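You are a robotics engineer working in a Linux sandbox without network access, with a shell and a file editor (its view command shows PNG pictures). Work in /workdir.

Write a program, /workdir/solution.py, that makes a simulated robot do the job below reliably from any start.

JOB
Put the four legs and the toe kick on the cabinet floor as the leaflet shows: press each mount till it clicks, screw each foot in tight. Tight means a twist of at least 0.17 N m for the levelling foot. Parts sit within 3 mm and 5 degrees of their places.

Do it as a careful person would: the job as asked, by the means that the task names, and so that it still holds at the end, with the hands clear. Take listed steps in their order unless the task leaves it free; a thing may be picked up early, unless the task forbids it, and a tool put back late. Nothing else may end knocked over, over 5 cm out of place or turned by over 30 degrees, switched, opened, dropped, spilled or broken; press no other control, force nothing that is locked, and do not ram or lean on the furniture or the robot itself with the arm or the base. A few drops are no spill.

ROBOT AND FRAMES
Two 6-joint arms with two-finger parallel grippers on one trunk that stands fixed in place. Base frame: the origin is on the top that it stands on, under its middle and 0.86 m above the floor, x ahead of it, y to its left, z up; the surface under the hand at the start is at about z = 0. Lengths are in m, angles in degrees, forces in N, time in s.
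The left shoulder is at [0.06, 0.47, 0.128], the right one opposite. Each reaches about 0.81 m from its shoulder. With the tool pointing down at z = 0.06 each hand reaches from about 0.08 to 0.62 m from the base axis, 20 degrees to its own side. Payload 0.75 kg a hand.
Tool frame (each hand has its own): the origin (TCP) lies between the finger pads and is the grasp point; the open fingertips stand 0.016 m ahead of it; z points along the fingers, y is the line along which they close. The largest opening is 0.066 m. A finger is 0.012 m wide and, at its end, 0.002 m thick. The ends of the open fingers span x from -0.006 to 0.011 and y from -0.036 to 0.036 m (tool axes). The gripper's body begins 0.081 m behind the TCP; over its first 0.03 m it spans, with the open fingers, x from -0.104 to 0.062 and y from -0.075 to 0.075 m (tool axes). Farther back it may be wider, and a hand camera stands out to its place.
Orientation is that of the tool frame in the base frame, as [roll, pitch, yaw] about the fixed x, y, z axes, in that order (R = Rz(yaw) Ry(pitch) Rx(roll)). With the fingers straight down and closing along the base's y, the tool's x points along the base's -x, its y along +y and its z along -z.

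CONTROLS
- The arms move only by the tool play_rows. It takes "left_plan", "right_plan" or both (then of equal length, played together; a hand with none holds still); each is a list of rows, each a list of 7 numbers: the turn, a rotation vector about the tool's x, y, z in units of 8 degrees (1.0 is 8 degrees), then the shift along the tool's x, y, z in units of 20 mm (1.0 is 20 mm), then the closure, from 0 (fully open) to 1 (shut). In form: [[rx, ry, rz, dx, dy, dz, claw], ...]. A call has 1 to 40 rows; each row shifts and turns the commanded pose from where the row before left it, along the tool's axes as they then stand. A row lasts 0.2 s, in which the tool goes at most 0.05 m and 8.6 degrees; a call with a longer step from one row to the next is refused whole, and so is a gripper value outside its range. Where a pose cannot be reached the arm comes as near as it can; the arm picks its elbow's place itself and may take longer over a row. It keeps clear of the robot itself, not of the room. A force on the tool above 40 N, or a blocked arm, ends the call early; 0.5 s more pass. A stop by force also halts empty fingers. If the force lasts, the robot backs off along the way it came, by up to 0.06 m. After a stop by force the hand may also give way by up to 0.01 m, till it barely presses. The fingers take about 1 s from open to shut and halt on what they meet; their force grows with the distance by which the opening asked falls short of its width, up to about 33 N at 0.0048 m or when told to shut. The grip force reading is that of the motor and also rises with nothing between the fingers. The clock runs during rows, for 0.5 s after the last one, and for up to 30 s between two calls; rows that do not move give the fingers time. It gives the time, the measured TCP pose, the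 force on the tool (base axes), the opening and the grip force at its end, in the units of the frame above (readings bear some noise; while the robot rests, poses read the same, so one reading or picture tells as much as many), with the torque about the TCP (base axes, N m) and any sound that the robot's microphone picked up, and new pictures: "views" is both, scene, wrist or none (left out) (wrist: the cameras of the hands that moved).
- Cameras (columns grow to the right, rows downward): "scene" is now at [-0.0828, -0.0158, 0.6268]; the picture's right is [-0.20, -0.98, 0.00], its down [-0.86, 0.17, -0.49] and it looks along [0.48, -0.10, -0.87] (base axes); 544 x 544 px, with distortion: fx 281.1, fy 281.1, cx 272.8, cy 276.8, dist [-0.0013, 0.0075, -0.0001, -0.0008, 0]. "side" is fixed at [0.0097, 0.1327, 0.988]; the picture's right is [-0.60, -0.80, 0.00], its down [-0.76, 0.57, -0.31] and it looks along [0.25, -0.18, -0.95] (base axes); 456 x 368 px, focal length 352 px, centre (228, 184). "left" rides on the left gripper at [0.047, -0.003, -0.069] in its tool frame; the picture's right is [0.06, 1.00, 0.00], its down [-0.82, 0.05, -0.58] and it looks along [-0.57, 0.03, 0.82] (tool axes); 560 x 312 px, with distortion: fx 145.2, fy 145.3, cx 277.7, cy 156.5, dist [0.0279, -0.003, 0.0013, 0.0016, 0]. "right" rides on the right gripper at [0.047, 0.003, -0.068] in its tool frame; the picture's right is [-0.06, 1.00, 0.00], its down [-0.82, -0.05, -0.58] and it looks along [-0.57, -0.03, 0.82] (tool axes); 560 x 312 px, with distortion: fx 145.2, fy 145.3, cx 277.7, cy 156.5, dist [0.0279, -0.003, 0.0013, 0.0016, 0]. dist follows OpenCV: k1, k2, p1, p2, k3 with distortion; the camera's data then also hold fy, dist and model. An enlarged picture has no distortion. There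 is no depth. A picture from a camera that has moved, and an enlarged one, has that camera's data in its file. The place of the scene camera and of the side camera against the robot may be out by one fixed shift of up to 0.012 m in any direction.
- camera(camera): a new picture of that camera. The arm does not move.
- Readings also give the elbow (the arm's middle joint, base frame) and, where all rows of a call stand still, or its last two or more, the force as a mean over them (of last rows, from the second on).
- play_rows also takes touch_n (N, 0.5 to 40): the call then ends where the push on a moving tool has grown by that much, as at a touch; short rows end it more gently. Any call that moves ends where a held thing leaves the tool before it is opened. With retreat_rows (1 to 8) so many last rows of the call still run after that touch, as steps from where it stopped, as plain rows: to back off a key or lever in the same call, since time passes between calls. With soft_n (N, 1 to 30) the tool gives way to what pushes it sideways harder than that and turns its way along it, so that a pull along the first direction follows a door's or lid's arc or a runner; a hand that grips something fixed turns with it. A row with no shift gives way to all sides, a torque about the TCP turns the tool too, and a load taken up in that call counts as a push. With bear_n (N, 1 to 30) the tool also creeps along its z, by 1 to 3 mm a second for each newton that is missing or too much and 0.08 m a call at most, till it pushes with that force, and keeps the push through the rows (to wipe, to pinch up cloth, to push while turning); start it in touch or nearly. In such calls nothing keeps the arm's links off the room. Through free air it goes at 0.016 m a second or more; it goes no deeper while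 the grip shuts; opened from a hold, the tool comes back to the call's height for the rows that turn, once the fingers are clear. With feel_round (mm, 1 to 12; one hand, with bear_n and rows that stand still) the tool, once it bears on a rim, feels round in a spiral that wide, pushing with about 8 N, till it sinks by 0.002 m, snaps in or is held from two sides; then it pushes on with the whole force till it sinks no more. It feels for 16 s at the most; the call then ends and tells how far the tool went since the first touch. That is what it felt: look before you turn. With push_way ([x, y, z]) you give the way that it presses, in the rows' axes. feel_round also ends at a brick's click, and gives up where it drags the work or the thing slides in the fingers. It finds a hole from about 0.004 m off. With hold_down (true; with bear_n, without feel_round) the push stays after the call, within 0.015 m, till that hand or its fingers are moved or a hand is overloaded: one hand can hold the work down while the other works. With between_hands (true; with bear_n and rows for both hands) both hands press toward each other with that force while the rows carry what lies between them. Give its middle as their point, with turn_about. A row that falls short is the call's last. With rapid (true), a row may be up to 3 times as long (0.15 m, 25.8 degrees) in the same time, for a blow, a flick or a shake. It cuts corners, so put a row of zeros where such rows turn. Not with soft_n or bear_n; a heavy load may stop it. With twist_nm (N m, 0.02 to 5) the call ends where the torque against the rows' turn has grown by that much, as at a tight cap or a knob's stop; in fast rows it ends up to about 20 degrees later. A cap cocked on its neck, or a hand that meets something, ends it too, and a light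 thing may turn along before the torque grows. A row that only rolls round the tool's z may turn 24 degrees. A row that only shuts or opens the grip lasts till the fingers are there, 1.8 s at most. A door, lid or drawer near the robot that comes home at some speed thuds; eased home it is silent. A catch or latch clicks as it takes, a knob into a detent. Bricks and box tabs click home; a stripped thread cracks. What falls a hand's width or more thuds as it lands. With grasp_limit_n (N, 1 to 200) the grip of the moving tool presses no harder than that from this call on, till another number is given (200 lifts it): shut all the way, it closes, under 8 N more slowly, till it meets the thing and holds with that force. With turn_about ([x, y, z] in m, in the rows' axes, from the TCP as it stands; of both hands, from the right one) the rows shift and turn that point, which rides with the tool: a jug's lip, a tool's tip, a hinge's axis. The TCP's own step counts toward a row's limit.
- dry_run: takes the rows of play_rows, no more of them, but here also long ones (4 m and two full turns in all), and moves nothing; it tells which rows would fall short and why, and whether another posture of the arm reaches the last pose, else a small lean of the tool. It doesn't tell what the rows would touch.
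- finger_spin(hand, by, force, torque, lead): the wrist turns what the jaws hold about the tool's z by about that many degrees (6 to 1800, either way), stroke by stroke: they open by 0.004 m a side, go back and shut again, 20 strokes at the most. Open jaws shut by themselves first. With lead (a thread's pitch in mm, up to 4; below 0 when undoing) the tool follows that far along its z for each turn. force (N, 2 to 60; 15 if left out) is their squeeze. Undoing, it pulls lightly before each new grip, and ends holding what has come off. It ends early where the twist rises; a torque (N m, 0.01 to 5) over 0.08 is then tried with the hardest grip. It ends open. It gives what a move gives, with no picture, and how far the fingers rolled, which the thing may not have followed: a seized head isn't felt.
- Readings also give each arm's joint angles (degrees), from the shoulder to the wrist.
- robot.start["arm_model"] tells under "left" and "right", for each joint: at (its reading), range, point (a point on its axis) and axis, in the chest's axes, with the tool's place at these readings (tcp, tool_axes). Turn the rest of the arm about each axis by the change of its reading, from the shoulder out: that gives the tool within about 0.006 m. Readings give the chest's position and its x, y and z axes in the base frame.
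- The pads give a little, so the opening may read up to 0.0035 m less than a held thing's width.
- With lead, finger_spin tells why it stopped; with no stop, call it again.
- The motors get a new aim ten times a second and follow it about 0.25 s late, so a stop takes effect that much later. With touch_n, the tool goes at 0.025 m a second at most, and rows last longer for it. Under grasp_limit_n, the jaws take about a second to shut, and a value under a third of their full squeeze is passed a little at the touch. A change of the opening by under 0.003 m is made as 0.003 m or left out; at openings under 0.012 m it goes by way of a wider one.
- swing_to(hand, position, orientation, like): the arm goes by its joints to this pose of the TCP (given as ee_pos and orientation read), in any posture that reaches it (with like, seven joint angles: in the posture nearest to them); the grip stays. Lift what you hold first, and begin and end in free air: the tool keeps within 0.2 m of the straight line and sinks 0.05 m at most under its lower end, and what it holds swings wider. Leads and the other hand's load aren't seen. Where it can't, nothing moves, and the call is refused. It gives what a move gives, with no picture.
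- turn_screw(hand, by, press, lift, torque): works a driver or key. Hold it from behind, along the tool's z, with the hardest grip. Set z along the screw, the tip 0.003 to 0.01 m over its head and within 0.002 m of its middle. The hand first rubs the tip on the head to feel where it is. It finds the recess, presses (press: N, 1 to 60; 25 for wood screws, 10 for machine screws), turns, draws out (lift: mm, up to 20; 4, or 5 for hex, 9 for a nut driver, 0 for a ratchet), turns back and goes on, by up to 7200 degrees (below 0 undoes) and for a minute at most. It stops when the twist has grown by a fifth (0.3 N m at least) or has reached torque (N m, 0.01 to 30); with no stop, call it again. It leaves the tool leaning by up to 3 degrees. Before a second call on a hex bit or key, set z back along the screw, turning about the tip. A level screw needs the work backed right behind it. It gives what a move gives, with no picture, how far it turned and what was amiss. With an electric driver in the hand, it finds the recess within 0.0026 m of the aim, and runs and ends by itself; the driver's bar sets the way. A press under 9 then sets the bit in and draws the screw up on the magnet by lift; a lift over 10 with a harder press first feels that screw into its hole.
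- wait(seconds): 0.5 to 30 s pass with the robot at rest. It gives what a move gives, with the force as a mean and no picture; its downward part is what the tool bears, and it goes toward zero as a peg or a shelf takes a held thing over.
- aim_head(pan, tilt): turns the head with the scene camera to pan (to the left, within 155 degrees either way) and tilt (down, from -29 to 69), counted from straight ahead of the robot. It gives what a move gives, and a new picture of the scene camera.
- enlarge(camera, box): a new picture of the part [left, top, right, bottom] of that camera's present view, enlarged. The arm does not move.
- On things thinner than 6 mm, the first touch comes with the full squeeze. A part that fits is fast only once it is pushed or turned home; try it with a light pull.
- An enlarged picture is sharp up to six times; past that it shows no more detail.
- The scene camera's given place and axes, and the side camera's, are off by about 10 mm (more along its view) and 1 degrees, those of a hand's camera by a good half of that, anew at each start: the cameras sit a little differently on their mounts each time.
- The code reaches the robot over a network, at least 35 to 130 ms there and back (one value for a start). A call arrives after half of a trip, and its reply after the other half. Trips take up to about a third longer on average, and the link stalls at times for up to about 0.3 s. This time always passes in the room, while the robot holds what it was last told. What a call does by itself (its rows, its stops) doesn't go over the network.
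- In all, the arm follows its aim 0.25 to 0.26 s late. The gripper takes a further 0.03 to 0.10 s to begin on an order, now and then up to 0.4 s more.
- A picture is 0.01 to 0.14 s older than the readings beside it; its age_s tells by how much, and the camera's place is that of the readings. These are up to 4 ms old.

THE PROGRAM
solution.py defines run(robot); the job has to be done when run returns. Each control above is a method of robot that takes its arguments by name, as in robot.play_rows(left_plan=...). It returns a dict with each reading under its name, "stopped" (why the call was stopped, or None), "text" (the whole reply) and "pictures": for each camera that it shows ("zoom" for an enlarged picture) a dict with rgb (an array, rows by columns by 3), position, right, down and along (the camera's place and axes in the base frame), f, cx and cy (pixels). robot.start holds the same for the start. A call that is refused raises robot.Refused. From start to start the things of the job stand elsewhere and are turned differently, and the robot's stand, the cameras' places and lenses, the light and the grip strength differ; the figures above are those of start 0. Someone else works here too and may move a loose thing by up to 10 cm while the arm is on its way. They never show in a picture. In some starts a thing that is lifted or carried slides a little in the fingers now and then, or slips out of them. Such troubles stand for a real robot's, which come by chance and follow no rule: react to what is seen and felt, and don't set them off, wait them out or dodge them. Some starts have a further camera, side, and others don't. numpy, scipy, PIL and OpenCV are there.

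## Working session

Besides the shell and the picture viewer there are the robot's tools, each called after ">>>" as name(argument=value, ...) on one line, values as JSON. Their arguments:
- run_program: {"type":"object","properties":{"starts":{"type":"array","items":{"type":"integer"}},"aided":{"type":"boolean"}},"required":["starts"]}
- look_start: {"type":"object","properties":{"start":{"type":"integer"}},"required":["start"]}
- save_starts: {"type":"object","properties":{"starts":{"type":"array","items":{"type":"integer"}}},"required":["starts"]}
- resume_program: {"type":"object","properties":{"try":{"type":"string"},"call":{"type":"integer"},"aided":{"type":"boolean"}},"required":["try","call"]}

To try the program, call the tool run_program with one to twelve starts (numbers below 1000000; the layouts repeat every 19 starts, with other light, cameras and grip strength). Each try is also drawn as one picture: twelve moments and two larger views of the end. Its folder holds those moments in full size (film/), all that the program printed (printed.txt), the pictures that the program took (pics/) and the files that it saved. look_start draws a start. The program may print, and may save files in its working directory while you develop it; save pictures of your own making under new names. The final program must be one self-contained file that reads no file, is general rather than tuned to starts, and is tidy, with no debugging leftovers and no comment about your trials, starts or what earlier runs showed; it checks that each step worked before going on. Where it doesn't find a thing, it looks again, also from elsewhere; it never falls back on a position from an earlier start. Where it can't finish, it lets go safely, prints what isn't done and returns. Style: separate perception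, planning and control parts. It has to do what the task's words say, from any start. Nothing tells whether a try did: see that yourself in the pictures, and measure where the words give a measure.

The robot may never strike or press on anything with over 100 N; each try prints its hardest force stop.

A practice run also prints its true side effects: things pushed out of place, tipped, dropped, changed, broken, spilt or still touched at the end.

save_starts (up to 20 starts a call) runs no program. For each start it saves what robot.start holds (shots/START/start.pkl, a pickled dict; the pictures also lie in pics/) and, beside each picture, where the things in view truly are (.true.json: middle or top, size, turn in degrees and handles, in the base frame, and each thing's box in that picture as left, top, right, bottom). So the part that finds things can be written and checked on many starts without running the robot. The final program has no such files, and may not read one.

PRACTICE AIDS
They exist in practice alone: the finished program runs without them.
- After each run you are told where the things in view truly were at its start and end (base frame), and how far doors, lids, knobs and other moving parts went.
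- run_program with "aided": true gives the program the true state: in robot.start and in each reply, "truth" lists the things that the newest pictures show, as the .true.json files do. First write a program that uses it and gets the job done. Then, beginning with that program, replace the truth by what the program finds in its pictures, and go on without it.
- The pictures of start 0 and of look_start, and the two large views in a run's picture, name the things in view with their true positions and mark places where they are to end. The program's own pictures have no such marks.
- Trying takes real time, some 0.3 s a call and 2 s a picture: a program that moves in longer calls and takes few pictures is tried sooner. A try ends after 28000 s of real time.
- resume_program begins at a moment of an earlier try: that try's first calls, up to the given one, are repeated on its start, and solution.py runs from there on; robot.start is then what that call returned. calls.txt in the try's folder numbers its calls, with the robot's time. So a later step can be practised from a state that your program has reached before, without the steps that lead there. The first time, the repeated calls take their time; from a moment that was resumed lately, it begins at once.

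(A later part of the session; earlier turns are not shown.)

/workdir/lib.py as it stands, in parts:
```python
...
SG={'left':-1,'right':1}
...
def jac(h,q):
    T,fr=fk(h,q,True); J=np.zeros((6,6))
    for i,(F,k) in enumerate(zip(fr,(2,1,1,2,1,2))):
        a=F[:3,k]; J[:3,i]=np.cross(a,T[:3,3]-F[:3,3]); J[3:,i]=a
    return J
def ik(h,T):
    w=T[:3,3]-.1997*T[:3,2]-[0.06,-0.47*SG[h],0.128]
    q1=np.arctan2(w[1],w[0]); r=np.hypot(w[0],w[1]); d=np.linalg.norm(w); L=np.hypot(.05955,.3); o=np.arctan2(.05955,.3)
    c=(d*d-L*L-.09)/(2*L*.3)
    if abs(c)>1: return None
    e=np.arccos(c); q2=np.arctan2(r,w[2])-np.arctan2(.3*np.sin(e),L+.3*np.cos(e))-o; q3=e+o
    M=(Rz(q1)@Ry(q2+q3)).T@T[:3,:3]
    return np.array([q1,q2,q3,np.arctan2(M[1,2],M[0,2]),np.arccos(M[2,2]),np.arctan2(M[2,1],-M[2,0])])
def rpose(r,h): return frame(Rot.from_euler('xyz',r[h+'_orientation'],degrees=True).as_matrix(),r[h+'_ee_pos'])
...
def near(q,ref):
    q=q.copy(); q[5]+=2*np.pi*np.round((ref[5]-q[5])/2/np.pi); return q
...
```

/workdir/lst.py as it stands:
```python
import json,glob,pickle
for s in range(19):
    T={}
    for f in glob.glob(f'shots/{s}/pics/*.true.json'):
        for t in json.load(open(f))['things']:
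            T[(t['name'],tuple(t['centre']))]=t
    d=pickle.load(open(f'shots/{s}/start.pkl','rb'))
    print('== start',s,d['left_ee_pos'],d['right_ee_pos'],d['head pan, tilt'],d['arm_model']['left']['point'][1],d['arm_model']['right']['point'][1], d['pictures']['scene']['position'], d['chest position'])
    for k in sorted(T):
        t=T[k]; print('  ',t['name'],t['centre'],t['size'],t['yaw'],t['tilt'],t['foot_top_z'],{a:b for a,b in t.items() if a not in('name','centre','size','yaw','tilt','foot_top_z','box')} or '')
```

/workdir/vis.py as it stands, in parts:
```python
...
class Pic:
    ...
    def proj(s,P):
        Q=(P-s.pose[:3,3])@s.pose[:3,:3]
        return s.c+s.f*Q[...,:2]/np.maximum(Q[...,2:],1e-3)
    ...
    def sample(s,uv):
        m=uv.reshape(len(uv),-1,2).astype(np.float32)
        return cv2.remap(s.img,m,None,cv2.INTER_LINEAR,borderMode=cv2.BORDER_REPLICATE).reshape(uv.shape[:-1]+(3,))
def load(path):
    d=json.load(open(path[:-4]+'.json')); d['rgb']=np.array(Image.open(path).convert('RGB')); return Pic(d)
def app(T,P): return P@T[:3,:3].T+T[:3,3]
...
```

```bash
cd /workdir && cat mont.py && cat > look1.py <<'E'
import pickle
from vis import *
D=pickle.load(open('runs/007_start8/log.pkl','rb'))
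L=[e for e in D['log'] if e['kind']=='look']
ims=[]
for e in L:
    print(e['h'],e['r'][e['h']+'_orientation'],e['r'][e['h']+'_finger_gap'])
    if e['h']=='right': ims.append(cv2.resize(np.clip((e['pics'][1]['rgb']/255.)**.6*255,0,255).astype(np.uint8),(400,400),interpolation=cv2.INTER_AREA))
while len(ims)%4: ims.append(ims[0]*0)
Image.fromarray(np.vstack([np.hstack(ims[i:i+4]) for i in range(0,len(ims),4)][:3])).save('view/a.png')
E
python look1.py
```

```text
import sys
from PIL import Image, ImageDraw
def mont(files,out,cols=3,scale=1.0,label=True):
    ims=[Image.open(f).convert('RGB') for f in files]
    ims=[im.resize((int(im.width*scale),int(im.height*scale)),Image.LANCZOS) if scale!=1 else im for im in ims]
    w=max(i.width for i in ims);h=max(i.height for i in ims)
    rows=(len(ims)+cols-1)//cols
    W=Image.new('RGB',(w*cols,h*rows))
    d=ImageDraw.Draw(W)
    for i,im in enumerate(ims):
        W.paste(im,((i%cols)*w,(i//cols)*h))
        if label: d.text(((i%cols)*w+3,(i//cols)*h+3),files[i].split('/')[-1],fill=(255,255,0))
    W.save(out)
if __name__=='__main__':
    mont(sys.argv[4:],sys.argv[1],int(sys.argv[2]),float(sys.argv[3]))
left [179.5, -0.2, -179.8] 0.0659
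left [179.7, -0.4, 135.0] 0.0659
left [179.8, 0.3, 90.0] 0.0659
left [-179.9, -0.2, 45.3] 0.0659
left [-179.5, 0.0, 0.1] 0.0659
left [-145.0, -0.5, 90.1] 0.0659
left [179.6, -35.1, -179.6] 0.0659
left [-179.6, -34.8, 179.6] 0.0
left [179.5, 0.6, -179.8] 0.0
left [179.8, -0.1, 89.9] 0.0
left [-145.2, -0.1, 90.0] 0.0
left [-179.7, 0.7, -120.2] 0.0
right [-179.3, 0.5, 179.9] 0.0659
right [-179.6, -0.3, -135.1] 0.0659
right [-179.8, 0.3, -89.9] 0.0659
right [179.9, -0.1, -45.0] 0.0659
right [-179.4, -0.3, 0.1] 0.0659
right [145.2, 0.0, -90.0] 0.0659
right [-179.0, -34.5, 179.0] 0.0659
right [179.1, -34.8, -179.0] 0.0
right [-179.2, 0.3, -179.9] 0.0
right [-179.9, 0.2, -90.0] 0.0
right [145.2, -0.3, -90.0] 0.0
right [179.6, 1.1, 120.1] 0.0
```

View /workdir/view/a.png

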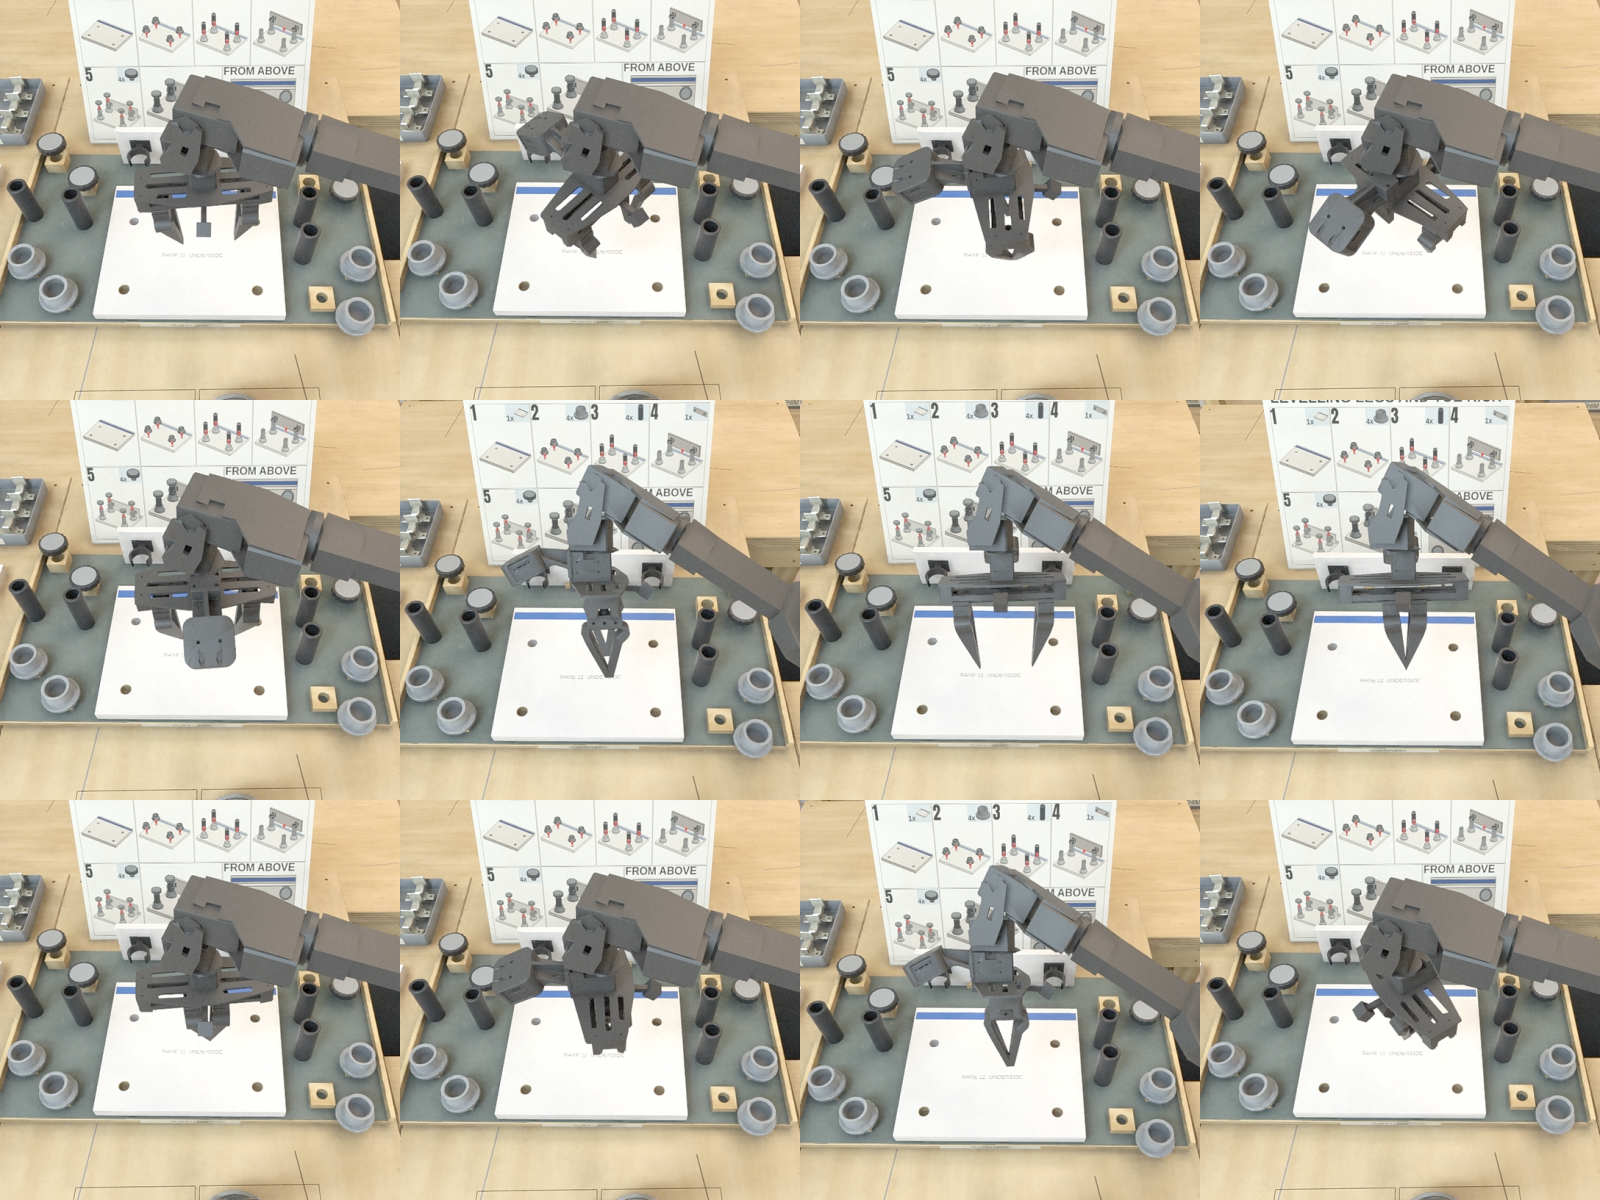

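```bash
cd /workdir && cat > look2.py <<'E'
import pickle
from vis import *
D=pickle.load(open('runs/007_start8/log.pkl','rb'))
L=[e for e in D['log'] if e['kind']=='look' and e['h']=='right']
ims=[]
for i,ax,k in ((6,1,1),(7,1,1),(5,0,1)):
    e=L[i]; p=Pic(e['pics'][k]); T=rpose(e['r'],'right')
    a,z=np.meshgrid(np.arange(-130,131,.5),np.arange(-220,41,.5)); P=np.zeros(a.shape+(3,)); P[...,ax]=a/1000; P[...,2]=z/1000
    if ax==0: P[...,1]=0
    im=np.clip((p.sample(p.proj(app(T,P)))/255)**.6*255,0,255).astype(np.uint8).copy()
    for g in range(-120,121,20): cv2.line(im,((g+130)*2,0),((g+130)*2,521),(255,0,0) if g==0 else (0,160,255),1)
    for g in range(-220,41,20): cv2.line(im,(0,(g+220)*2),(521,(g+220)*2),(255,0,0) if g==0 else (0,160,255),1)
    ims.append(im)
Image.fromarray(np.hstack(ims)).save('view/a.png')
E
python look2.py
```

```text
(no output)
```

View /workdir/view/a.png

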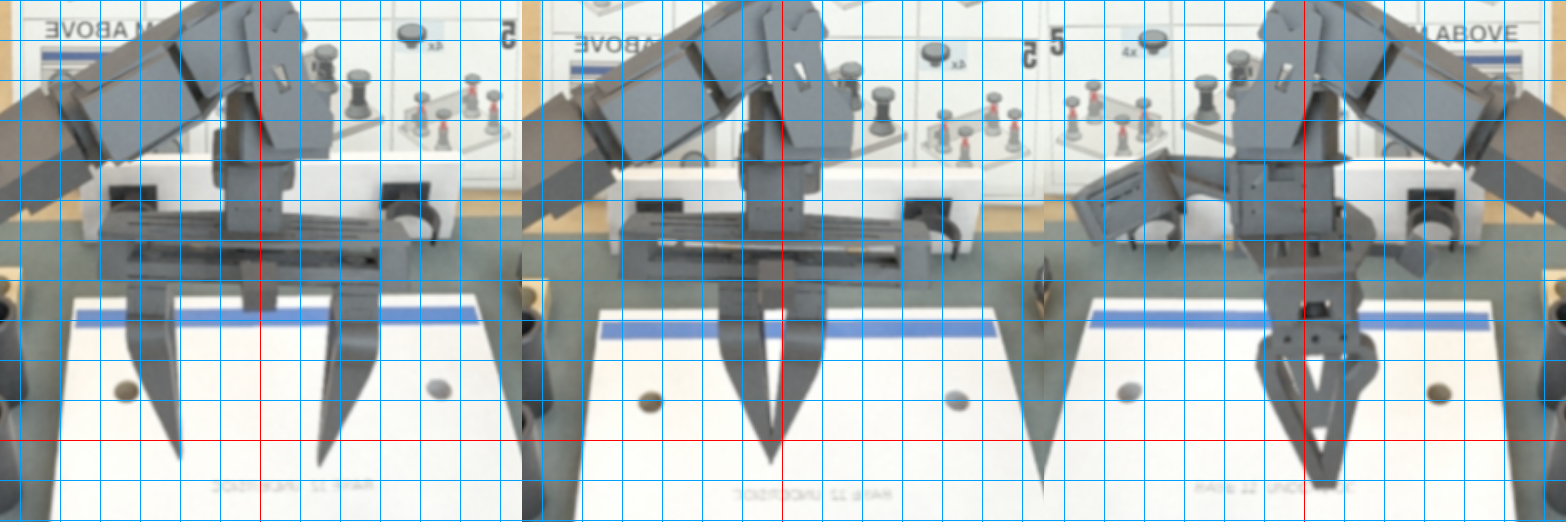

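```bash
cd /workdir
python - <<'E'
import pickle
D=pickle.load(open('runs/006_start10/log.pkl','rb'))
for t in D['truth']: print(t)
print(D['start'].keys())
print(D['start']['text'][:1500])
E
```

```text
{'name': 'cabinet floor panel', 'centre': [0.273, 0.06, 0.023], 'size': [0.28, 0.24, 0.018], 'yaw': 90.0, 'tilt': 0, 'foot_top_z': [0.014, 0.032]}
{'name': 'leg tube', 'centre': [0.453, 0.009, 0.054], 'size': [0.03, 0.03, 0.08], 'yaw': 107.0, 'tilt': 0, 'foot_top_z': [0.014, 0.094]}
{'name': 'leg tube', 'centre': [0.381, -0.137, 0.054], 'size': [0.03, 0.03, 0.08], 'yaw': 99.0, 'tilt': 0, 'foot_top_z': [0.014, 0.094]}
{'name': 'leg tube', 'centre': [0.431, 0.09, 0.054], 'size': [0.03, 0.03, 0.08], 'yaw': 158.0, 'tilt': 0, 'foot_top_z': [0.014, 0.094]}
{'name': 'leg tube', 'centre': [0.219, -0.21, 0.054], 'size': [0.03, 0.03, 0.08], 'yaw': -136.0, 'tilt': 0, 'foot_top_z': [0.014, 0.094]}
{'name': 'toe kick', 'centre': [0.512, 0.06, 0.054], 'size': [0.28, 0.057, 0.08], 'yaw': -90.0, 'tilt': 0, 'foot_top_z': [0.014, 0.094]}
{'name': 'leg mount', 'centre': [0.19, 0.241, 0.02], 'size': [0.056, 0.056, 0.039], 'yaw': 97.0, 'tilt': 27, 'foot_top_z': [-0.012, 0.052]}
{'name': 'levelling foot', 'centre': [0.469, 0.257, 0.032], 'size': [0.052, 0.052, 0.032], 'yaw': -90.0, 'tilt': 0, 'foot_top_z': [0.016, 0.048]}
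{'name': 'leg mount', 'centre': [0.173, -0.118, 0.026], 'size': [0.056, 0.056, 0.039], 'yaw': 118.0, 'tilt': 110, 'foot_top_z': [-0.018, 0.069]}
{'name': 'levelling foot', 'centre': [0.469, -0.137, 0.032], 'size': [0.052, 0.052, 0.032], 'yaw': -90.0, 'tilt': 0, 'foot_top_z': [0.016, 0.048]}
{'name': 'leg mount', 'centre': [0.322, 0.343, 0.036], 'size': [0.056, 0.056, 0.039], 'yaw': 126.0, 'tilt': 3, 'foot_top_z': [0.014, 0.058]}
{'name': 'levelling foot', 'centre': [0.569, 0.312, 0.023], 'size': [0.052, 0.052, 0.032], 'yaw': -115.0, 'tilt': 72, 'foot_top_z': [-0.016, 0.062]}
{'name': 'leg mount', 'centre': [0.307, -0.198, 0.035], 'size': [0.056, 0.056, 0.039], 'yaw': -90.0, 'tilt': 0, 'foot_top_z': [0.015, 0.054]}
{'name': 'levelling foot', 'centre': [0.523, -0.198, 0.032], 'size': [0.052, 0.052, 0.032], 'yaw': -90.0, 'tilt': 0, 'foot_top_z': [0.016, 0.048]}
{'name': 'bored cabinet door', 'centre': [0.375, 0.65, 0.01], 'size': [0.46, 0.29, 0.019], 'yaw': -90.0, 'tilt': 0, 'foot_top_z': [0.0, 0.019]}
dict_keys(['stopped', 'text', 'time', 'left_ee_pos', 'left_orientation', 'left_ft_force', 'left_wrist_torque', 'left_finger_gap', 'left_grasp_force', 'left_joint angles', 'left_elbow', 'right_ee_pos', 'right_orientation', 'right_ft_force', 'right_wrist_torque', 'right_finger_gap', 'right_grasp_force', 'right_joint angles', 'right_elbow', 'chest position', 'chest axes', 'head pan, tilt', 'truth', 'pictures', 'arm_model'])
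time: 0.0
left_ee_pos: [0.3282, 0.13, 0.2268]
left_orientation: [179.0, -0.8, 179.7]
left_ft_force: [-0.1, 0.2, 0.0]
left_wrist_torque: [-0.05, -0.01, 0.0]
left_finger_gap: 0.066
left_grasp_force: 0.1
left_joint angles: [51.7, 15.8, 0.0, 69.2, 0.0, 96.3, 51.4]
left_elbow: [0.1459, 0.361, 0.4008]
right_ee_pos: [0.3365, -0.1019, 0.2267]
right_orientation: [-179.0, -0.8, -179.5]
right_ft_force: [0.2, 0.1, 0.7]
right_wrist_torque: [0.02, 0.01, 0.01]
right_finger_gap: 0.066
right_grasp_force: 0.0
right_joint angles: [53.0, 22.1, 0.0, 59.8, 0.1, 99.5, 52.6]
right_elbow: [0.161, -0.3361, 0.3841]
chest position: [0.0002, 0.0, 0.1278]
chest axes: [[1.0, 0.0004, 0.0], [-0.0004, 1.0, 0.0], [0.0, 0.0, 1.0]]
head pan, tilt: [6.7, 56.2]
```

```bash
cd /workdir && cat cal4.py; python lst.py | head -60
```

```text
import pickle,sys
from vis import *
from cal1 import *
np.set_printoptions(suppress=True,precision=2,linewidth=200)
from scipy.sparse import lil_matrix
for st in (0,4,11):
    D=[e for e in pickle.load(open(f'cal_{st}.pkl','rb')) if e['good']>220 and e['h']!='s']
    keys=['L','W','hx','hy1','hy2','hr','b1','b2']
    def res(x):
        G=dict(zip(keys,np.array([G0[k] for k in keys])+x[:8]*1e-3)); out=[]
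        for j,e in enumerate(D):
            cam=twist(e['cam'],x[11+6*j:17+6*j]*1e-3); P=list(outline(app(inv(e['Tp']),e['cam'][:3,3]),G))[0]; P=app(inv(cam)@e['Tp'],P)
            for f,c,W,uv,n,ids,ok in e['obs']:
                Q=P[ok]; bias=x[10]*np.where(ids<4,-1,1)
                out.append(((c+x[8:10]+f*Q[:,:2]/Q[:,2:]-uv)*n).sum(1)+bias)
        return np.r_[np.concatenate(out),(x[0]+x[1])*100]
    n=[sum(len(o[3]) for o in e['obs']) for e in D]; S=lil_matrix((sum(n)+1,11+6*len(D))); S[:,:11]=1; k=0
    for j,m in enumerate(n): S[k:k+m,11+6*j:17+6*j]=1; k+=m
    s=least_squares(res,np.zeros(S.shape[1]),jac_sparsity=S,loss='cauchy',f_scale=.2,max_nfev=25,x_scale='jac')
    print({k:round(G0[k]*1000+v,2) for k,v in zip(keys,s.x)},s.x[8:11],np.median(abs(s.fun)))
== start 0 [0.2878, 0.0157, 0.2242] [0.3094, -0.2822, 0.3223] [-11.5, 60.9] [0.06, 0.47, 0.0] [0.06, -0.47, 0.0] [-0.0828 -0.0158  0.6268] [0.0, -0.0001, 0.1281]
   cabinet floor panel [0.291, -0.09, 0.023] [0.28, 0.24, 0.018] -90.0 0 [0.014, 0.032] 
   leg mount [0.15, 0.121, 0.027] [0.056, 0.056, 0.039] -136.0 50 [-0.016, 0.069] 
   leg mount [0.203, -0.287, 0.035] [0.056, 0.056, 0.039] -90.0 0 [0.015, 0.054] 
   leg mount [0.205, -0.364, 0.034] [0.056, 0.056, 0.039] 117.0 27 [-0.001, 0.069] 
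   leg mount [0.277, 0.193, 0.036] [0.056, 0.056, 0.039] -88.0 3 [0.015, 0.057] 
   leg tube [0.258, 0.117, 0.054] [0.03, 0.03, 0.08] -136.0 0 [0.014, 0.094] 
   leg tube [0.28, -0.284, 0.054] [0.03, 0.03, 0.08] -117.0 0 [0.014, 0.094] 
   leg tube [0.341, -0.283, 0.054] [0.03, 0.03, 0.08] -33.0 0 [0.014, 0.094] 
   leg tube [0.36, 0.101, 0.054] [0.03, 0.03, 0.08] 120.0 0 [0.014, 0.094] 
   levelling foot [0.409, 0.187, 0.03] [0.052, 0.052, 0.032] 35.0 0 [0.014, 0.046] 
   levelling foot [0.419, -0.287, 0.032] [0.052, 0.052, 0.032] -90.0 0 [0.016, 0.048] 
   levelling foot [0.419, 0.107, 0.032] [0.052, 0.052, 0.032] -90.0 0 [0.016, 0.048] 
   levelling foot [0.473, -0.348, 0.032] [0.052, 0.052, 0.032] -90.0 0 [0.016, 0.048] 
   plinth legs kit board [0.335, -0.09, 0.018] [0.6, 0.34, 0.036] -90.0 0 [0.0, 0.036] 
   plinth legs leaflet [0.623, -0.094, 0.133] [0.42, 0.193, 0.265] -92.0 0 [0.0, 0.265] 
   toe kick [0.463, -0.09, 0.054] [0.28, 0.057, 0.08] -90.0 0 [0.014, 0.094] 
== start 1 [0.3331, 0.1173, 0.2614] [0.3212, -0.1443, 0.227] [-7.3, 62.6] [0.06, 0.47, 0.0] [0.06, -0.47, 0.0] [-0.0846 -0.0096  0.6244] [-0.0001, -0.0002, 0.1283]
   cabinet floor panel [0.238, -0.03, 0.023] [0.28, 0.24, 0.018] -180.0 0 [0.014, 0.032] 
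   leg mount [0.148, -0.267, 0.02] [0.056, 0.056, 0.039] -155.0 8 [-0.005, 0.045] 
   leg mount [0.181, 0.202, 0.034] [0.056, 0.056, 0.039] -2.0 2 [0.013, 0.054] 
   leg mount [0.257, -0.298, 0.035] [0.056, 0.056, 0.039] -90.0 0 [0.015, 0.054] 
   leg mount [0.257, 0.218, 0.035] [0.056, 0.056, 0.039] -90.0 0 [0.015, 0.054] 
   leg tube [0.351, 0.232, 0.054] [0.03, 0.03, 0.08] 145.0 0 [0.014, 0.094] 
   leg tube [0.356, 0.156, 0.054] [0.03, 0.03, 0.08] -106.0 0 [0.014, 0.094] 
   leg tube [0.365, -0.298, 0.054] [0.03, 0.03, 0.08] -90.0 0 [0.014, 0.094] 
   leg tube [0.504, -0.267, 0.054] [0.03, 0.03, 0.08] -150.0 0 [0.014, 0.094] 
   levelling foot [0.419, -0.237, 0.032] [0.052, 0.052, 0.032] -90.0 0 [0.016, 0.048] 
   levelling foot [0.419, 0.157, 0.032] [0.052, 0.052, 0.032] -90.0 0 [0.016, 0.048] 
   levelling foot [0.435, -0.314, 0.031] [0.052, 0.052, 0.032] -96.0 4 [0.013, 0.049] 
   levelling foot [0.473, 0.218, 0.032] [0.052, 0.052, 0.032] -90.0 0 [0.016, 0.048] 
   plinth legs kit board [0.335, -0.04, 0.018] [0.6, 0.34, 0.036] -90.0 0 [0.0, 0.036] 
   plinth legs leaflet [0.635, -0.04, 0.133] [0.42, 0.193, 0.265] -90.0 0 [0.0, 0.265] 
   toe kick [0.462, -0.04, 0.054] [0.28, 0.057, 0.08] -90.0 0 [0.014, 0.094] 
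== start 2 [0.3278, 0.1323, 0.2262] [0.2933, -0.1976, 0.2932] [-2.9, 55.1] [0.06, 0.47, 0.0] [0.06, -0.47, 0.0] [-0.0726 -0.0045  0.6352] [-0.0001, -0.0002, 0.128]
   cabinet floor panel [0.341, -0.04, 0.023] [0.28, 0.24, 0.018] -90.0 0 [0.014, 0.032] 
   leg mount [0.197, 0.159, 0.02] [0.056, 0.056, 0.039] 99.0 27 [-0.012, 0.052] 
   leg mount [0.221, -0.286, 0.034] [0.056, 0.056, 0.039] -142.0 0 [0.014, 0.053] 
   leg mount [0.294, 0.279, 0.024] [0.056, 0.056, 0.039] -168.0 39 [-0.013, 0.061] 
   leg mount [0.361, -0.307, 0.034] [0.056, 0.056, 0.039] -60.0 27 [-0.001, 0.069] 
   leg tube [0.361, -0.237, 0.054] [0.03, 0.03, 0.08] -90.0 0 [0.014, 0.094] 
   leg tube [0.38, 0.222, 0.054] [0.03, 0.03, 0.08] -171.0 0 [0.014, 0.094] 
   leg tube [0.386, 0.158, 0.054] [0.03, 0.03, 0.08] 119.0 0 [0.014, 0.094] 
   leg tube [0.443, -0.303, 0.054] [0.03, 0.03, 0.08] -66.0 0 [0.014, 0.094] 
   levelling foot [0.3, 0.187, 0.03] [0.052, 0.052, 0.032] -105.0 0 [0.014, 0.046] 
   levelling foot [0.469, -0.237, 0.032] [0.052, 0.052, 0.032] -90.0 0 [0.016, 0.048] 
   levelling foot [0.523, -0.298, 0.032] [0.052, 0.052, 0.032] -90.0 0 [0.016, 0.048] 
   levelling foot [0.523, 0.218, 0.032] [0.052, 0.052, 0.032] -90.0 0 [0.016, 0.048] 
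   plinth legs kit board [0.385, -0.04, 0.018] [0.6, 0.34, 0.036] -90.0 0 [0.0, 0.036] 
   plinth legs leaflet [0.679, -0.001, 0.133] [0.42, 0.193, 0.265] -91.0 0 [0.0, 0.265] 
   toe kick [0.512, -0.04, 0.054] [0.28, 0.057, 0.08] -90.0 0 [0.014, 0.094] 
== start 3 [0.4234, 0.3231, 0.2261] [0.3467, -0.0604, 0.2248] [15.1, 57.4] [0.06, 0.47, 0.0] [0.06, -0.47, 0.0] [-0.0787  0.022   0.6318] [-0.0, -0.0001, 0.128]
   cabinet floor panel [0.291, 0.06, 0.023] [0.28, 0.24, 0.018] -90.0 0 [0.014, 0.032] 
   cup hinge [0.57, 0.435, 0.022] [0.058, 0.04, 0.036] -95.0 0 [0.004, 0.04] 
   leg mount [0.147, -0.19, 0.02] [0.056, 0.056, 0.039] -104.0 8 [-0.004, 0.044] 
   leg mount [0.17, 0.29, 0.034] [0.056, 0.056, 0.039] -55.0 2 [0.013, 0.054] 
   leg mount [0.257, -0.198, 0.035] [0.056, 0.056, 0.039] -90.0 0 [0.015, 0.054] 
   leg mount [0.293, 0.251, 0.034] [0.056, 0.056, 0.039] 1.0 0 [0.014, 0.053] 
   leg tube [0.266, -0.121, 0.054] [0.03, 0.03, 0.08] 114.0 0 [0.014, 0.094] 
   leg tube [0.323, 0.334, 0.054] [0.03, 0.03, 0.08] -80.0 0 [0.014, 0.094] Traceback (most recent call last):
  File "/workdir/lst.py", line 8, in <module>
    print('== start',s,d['left_ee_pos'],d['right_ee_pos'],d['head pan, tilt'],d['arm_model']['left']['point'][1],d['arm_model']['right']['point'][1], d['pictures']['scene']['position'], d['chest position'])
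    ~~~~~^^^^^^^^^^^^^^^^^^^^^^^^^^^^^^^^^^^^^^^^^^^^^^^^^^^^^^^^^^^^^^^^^^^^^^^^^^^^^^^^^^^^^^^^^^^^^^^^^^^^^^^^^^^^^^^^^^^^^^^^^^^^^^^^^^^^^^^^^^^^^^^^^^^^^^^^^^^^^^^^^^^^^^^^^^^^^^^^^^^^^^^^^^^^^^^^^^^^^
BrokenPipeError: [Errno 32] Broken pipe
```

```bash
cd /workdir && cat > srv3.py <<'E'
import pickle,glob
from lib import *
np.set_printoptions(suppress=True,precision=2,linewidth=220)
A=[];
for f in sorted(glob.glob('runs/00[678]_start*/log.pkl')):
    D=pickle.load(open(f,'rb'))
    for h in SG:
        R=[]
        for e in D['log']:
            if e['kind']=='hand' and e['h']==h and 'aim' in e:
                T=rpose(e['r'],h); q=near(ik(h,T),e['aim']); tau=jac(h,q).T@np.r_[e['r'][h+'_ft_force'],e['r'][h+'_wrist_torque']]
                R.append((deg(e['aim']-q),tau))
        if not R: continue
        d,tau=[np.array(x) for x in zip(*R)]
        out=[]
        for j in range(6):
            X=np.c_[tau[:,j],np.ones(len(d))]; x=np.linalg.lstsq(X,d[:,j],rcond=None)[0]; out.append((x[0],x[1],np.std(X@x-d[:,j])))
        out=np.array(out); A.append(out)
        if len(A)<9: print(f[5:15],h[0],'slope',out[:,0],'bias',out[:,1],'rms',out[:,2],'|d|',abs(d-out[:,1]).mean(0))
A=np.array(A); print(np.median(A,0).T); print(A.std(0).T)
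E
python srv3.py
```

```text
006_start1 l slope [-0.24  0.11 -0.15  0.14  0.05 -3.25] bias [ 0.24  0.07  0.16 -0.4  -0.25  0.28] rms [0.17 0.4  0.49 0.17 0.26 0.29] |d| [0.19 0.37 0.56 0.14 0.21 0.4 ]
006_start1 r slope [-0.34  0.25 -0.06  0.62 -0.03 -4.75] bias [ 0.02 -0.28  0.05  0.43 -0.1  -0.13] rms [0.27 0.46 0.43 0.12 0.19 0.23] |d| [0.34 0.44 0.37 0.1  0.17 0.32]
006_start1 l slope [-0.22  0.12 -0.04 -0.37  0.   -2.98] bias [ 0.1  -0.49  0.37 -0.28 -0.35  0.07] rms [0.24 0.53 0.51 0.07 0.23 0.11] |d| [0.25 0.44 0.35 0.09 0.15 0.24]
006_start1 r slope [-0.36  0.22 -0.12 -0.12  0.06 -4.28] bias [ 0.05 -0.36  0.45  0.33 -0.43 -0.03] rms [0.23 0.44 0.64 0.14 0.28 0.3 ] |d| [0.27 0.43 0.58 0.14 0.23 0.4 ]
006_start9 l slope [-0.32  0.08 -0.11  0.51 -0.05 -4.07] bias [ 0.25 -0.12  0.08 -0.48 -0.07  0.21] rms [0.19 0.37 0.5  0.21 0.21 0.19] |d| [0.2  0.37 0.53 0.2  0.16 0.44]
006_start9 r slope [-0.21  0.4  -0.15 -0.08  0.07 -4.66] bias [-0.27 -0.31 -0.13  0.68 -0.09 -0.35] rms [0.25 0.4  0.36 0.27 0.19 0.25] |d| [0.25 0.6  0.45 0.23 0.2  0.48]
007_start0 l slope [-0.35  0.61 -0.19 -0.02  0.04 -3.94] bias [ 0.18 -0.31 -0.5  -0.18  0.14  0.21] rms [0.18 0.38 0.24 0.19 0.31 0.21] |d| [0.25 0.77 0.48 0.16 0.29 0.4 ]
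007_start0 r slope [-0.27  0.1  -0.15  0.36  0.05 -4.83] bias [-0.12 -0.22  0.1   0.47 -0.19 -0.24] rms [0.17 0.38 0.42 0.21 0.17 0.22] |d| [0.2  0.34 0.5  0.19 0.16 0.31]
[[-0.28  0.25 -0.1   0.14 -0.01 -4.1 ]
 [ 0.08 -0.35  0.11 -0.04 -0.12  0.05]
 [ 0.22  0.41  0.47  0.15  0.22  0.19]]
[[0.13 0.21 0.06 0.41 0.05 1.12]
 [0.15 0.2  0.24 0.41 0.15 0.17]
 [0.04 0.09 0.16 0.06 0.1  0.06]]
```

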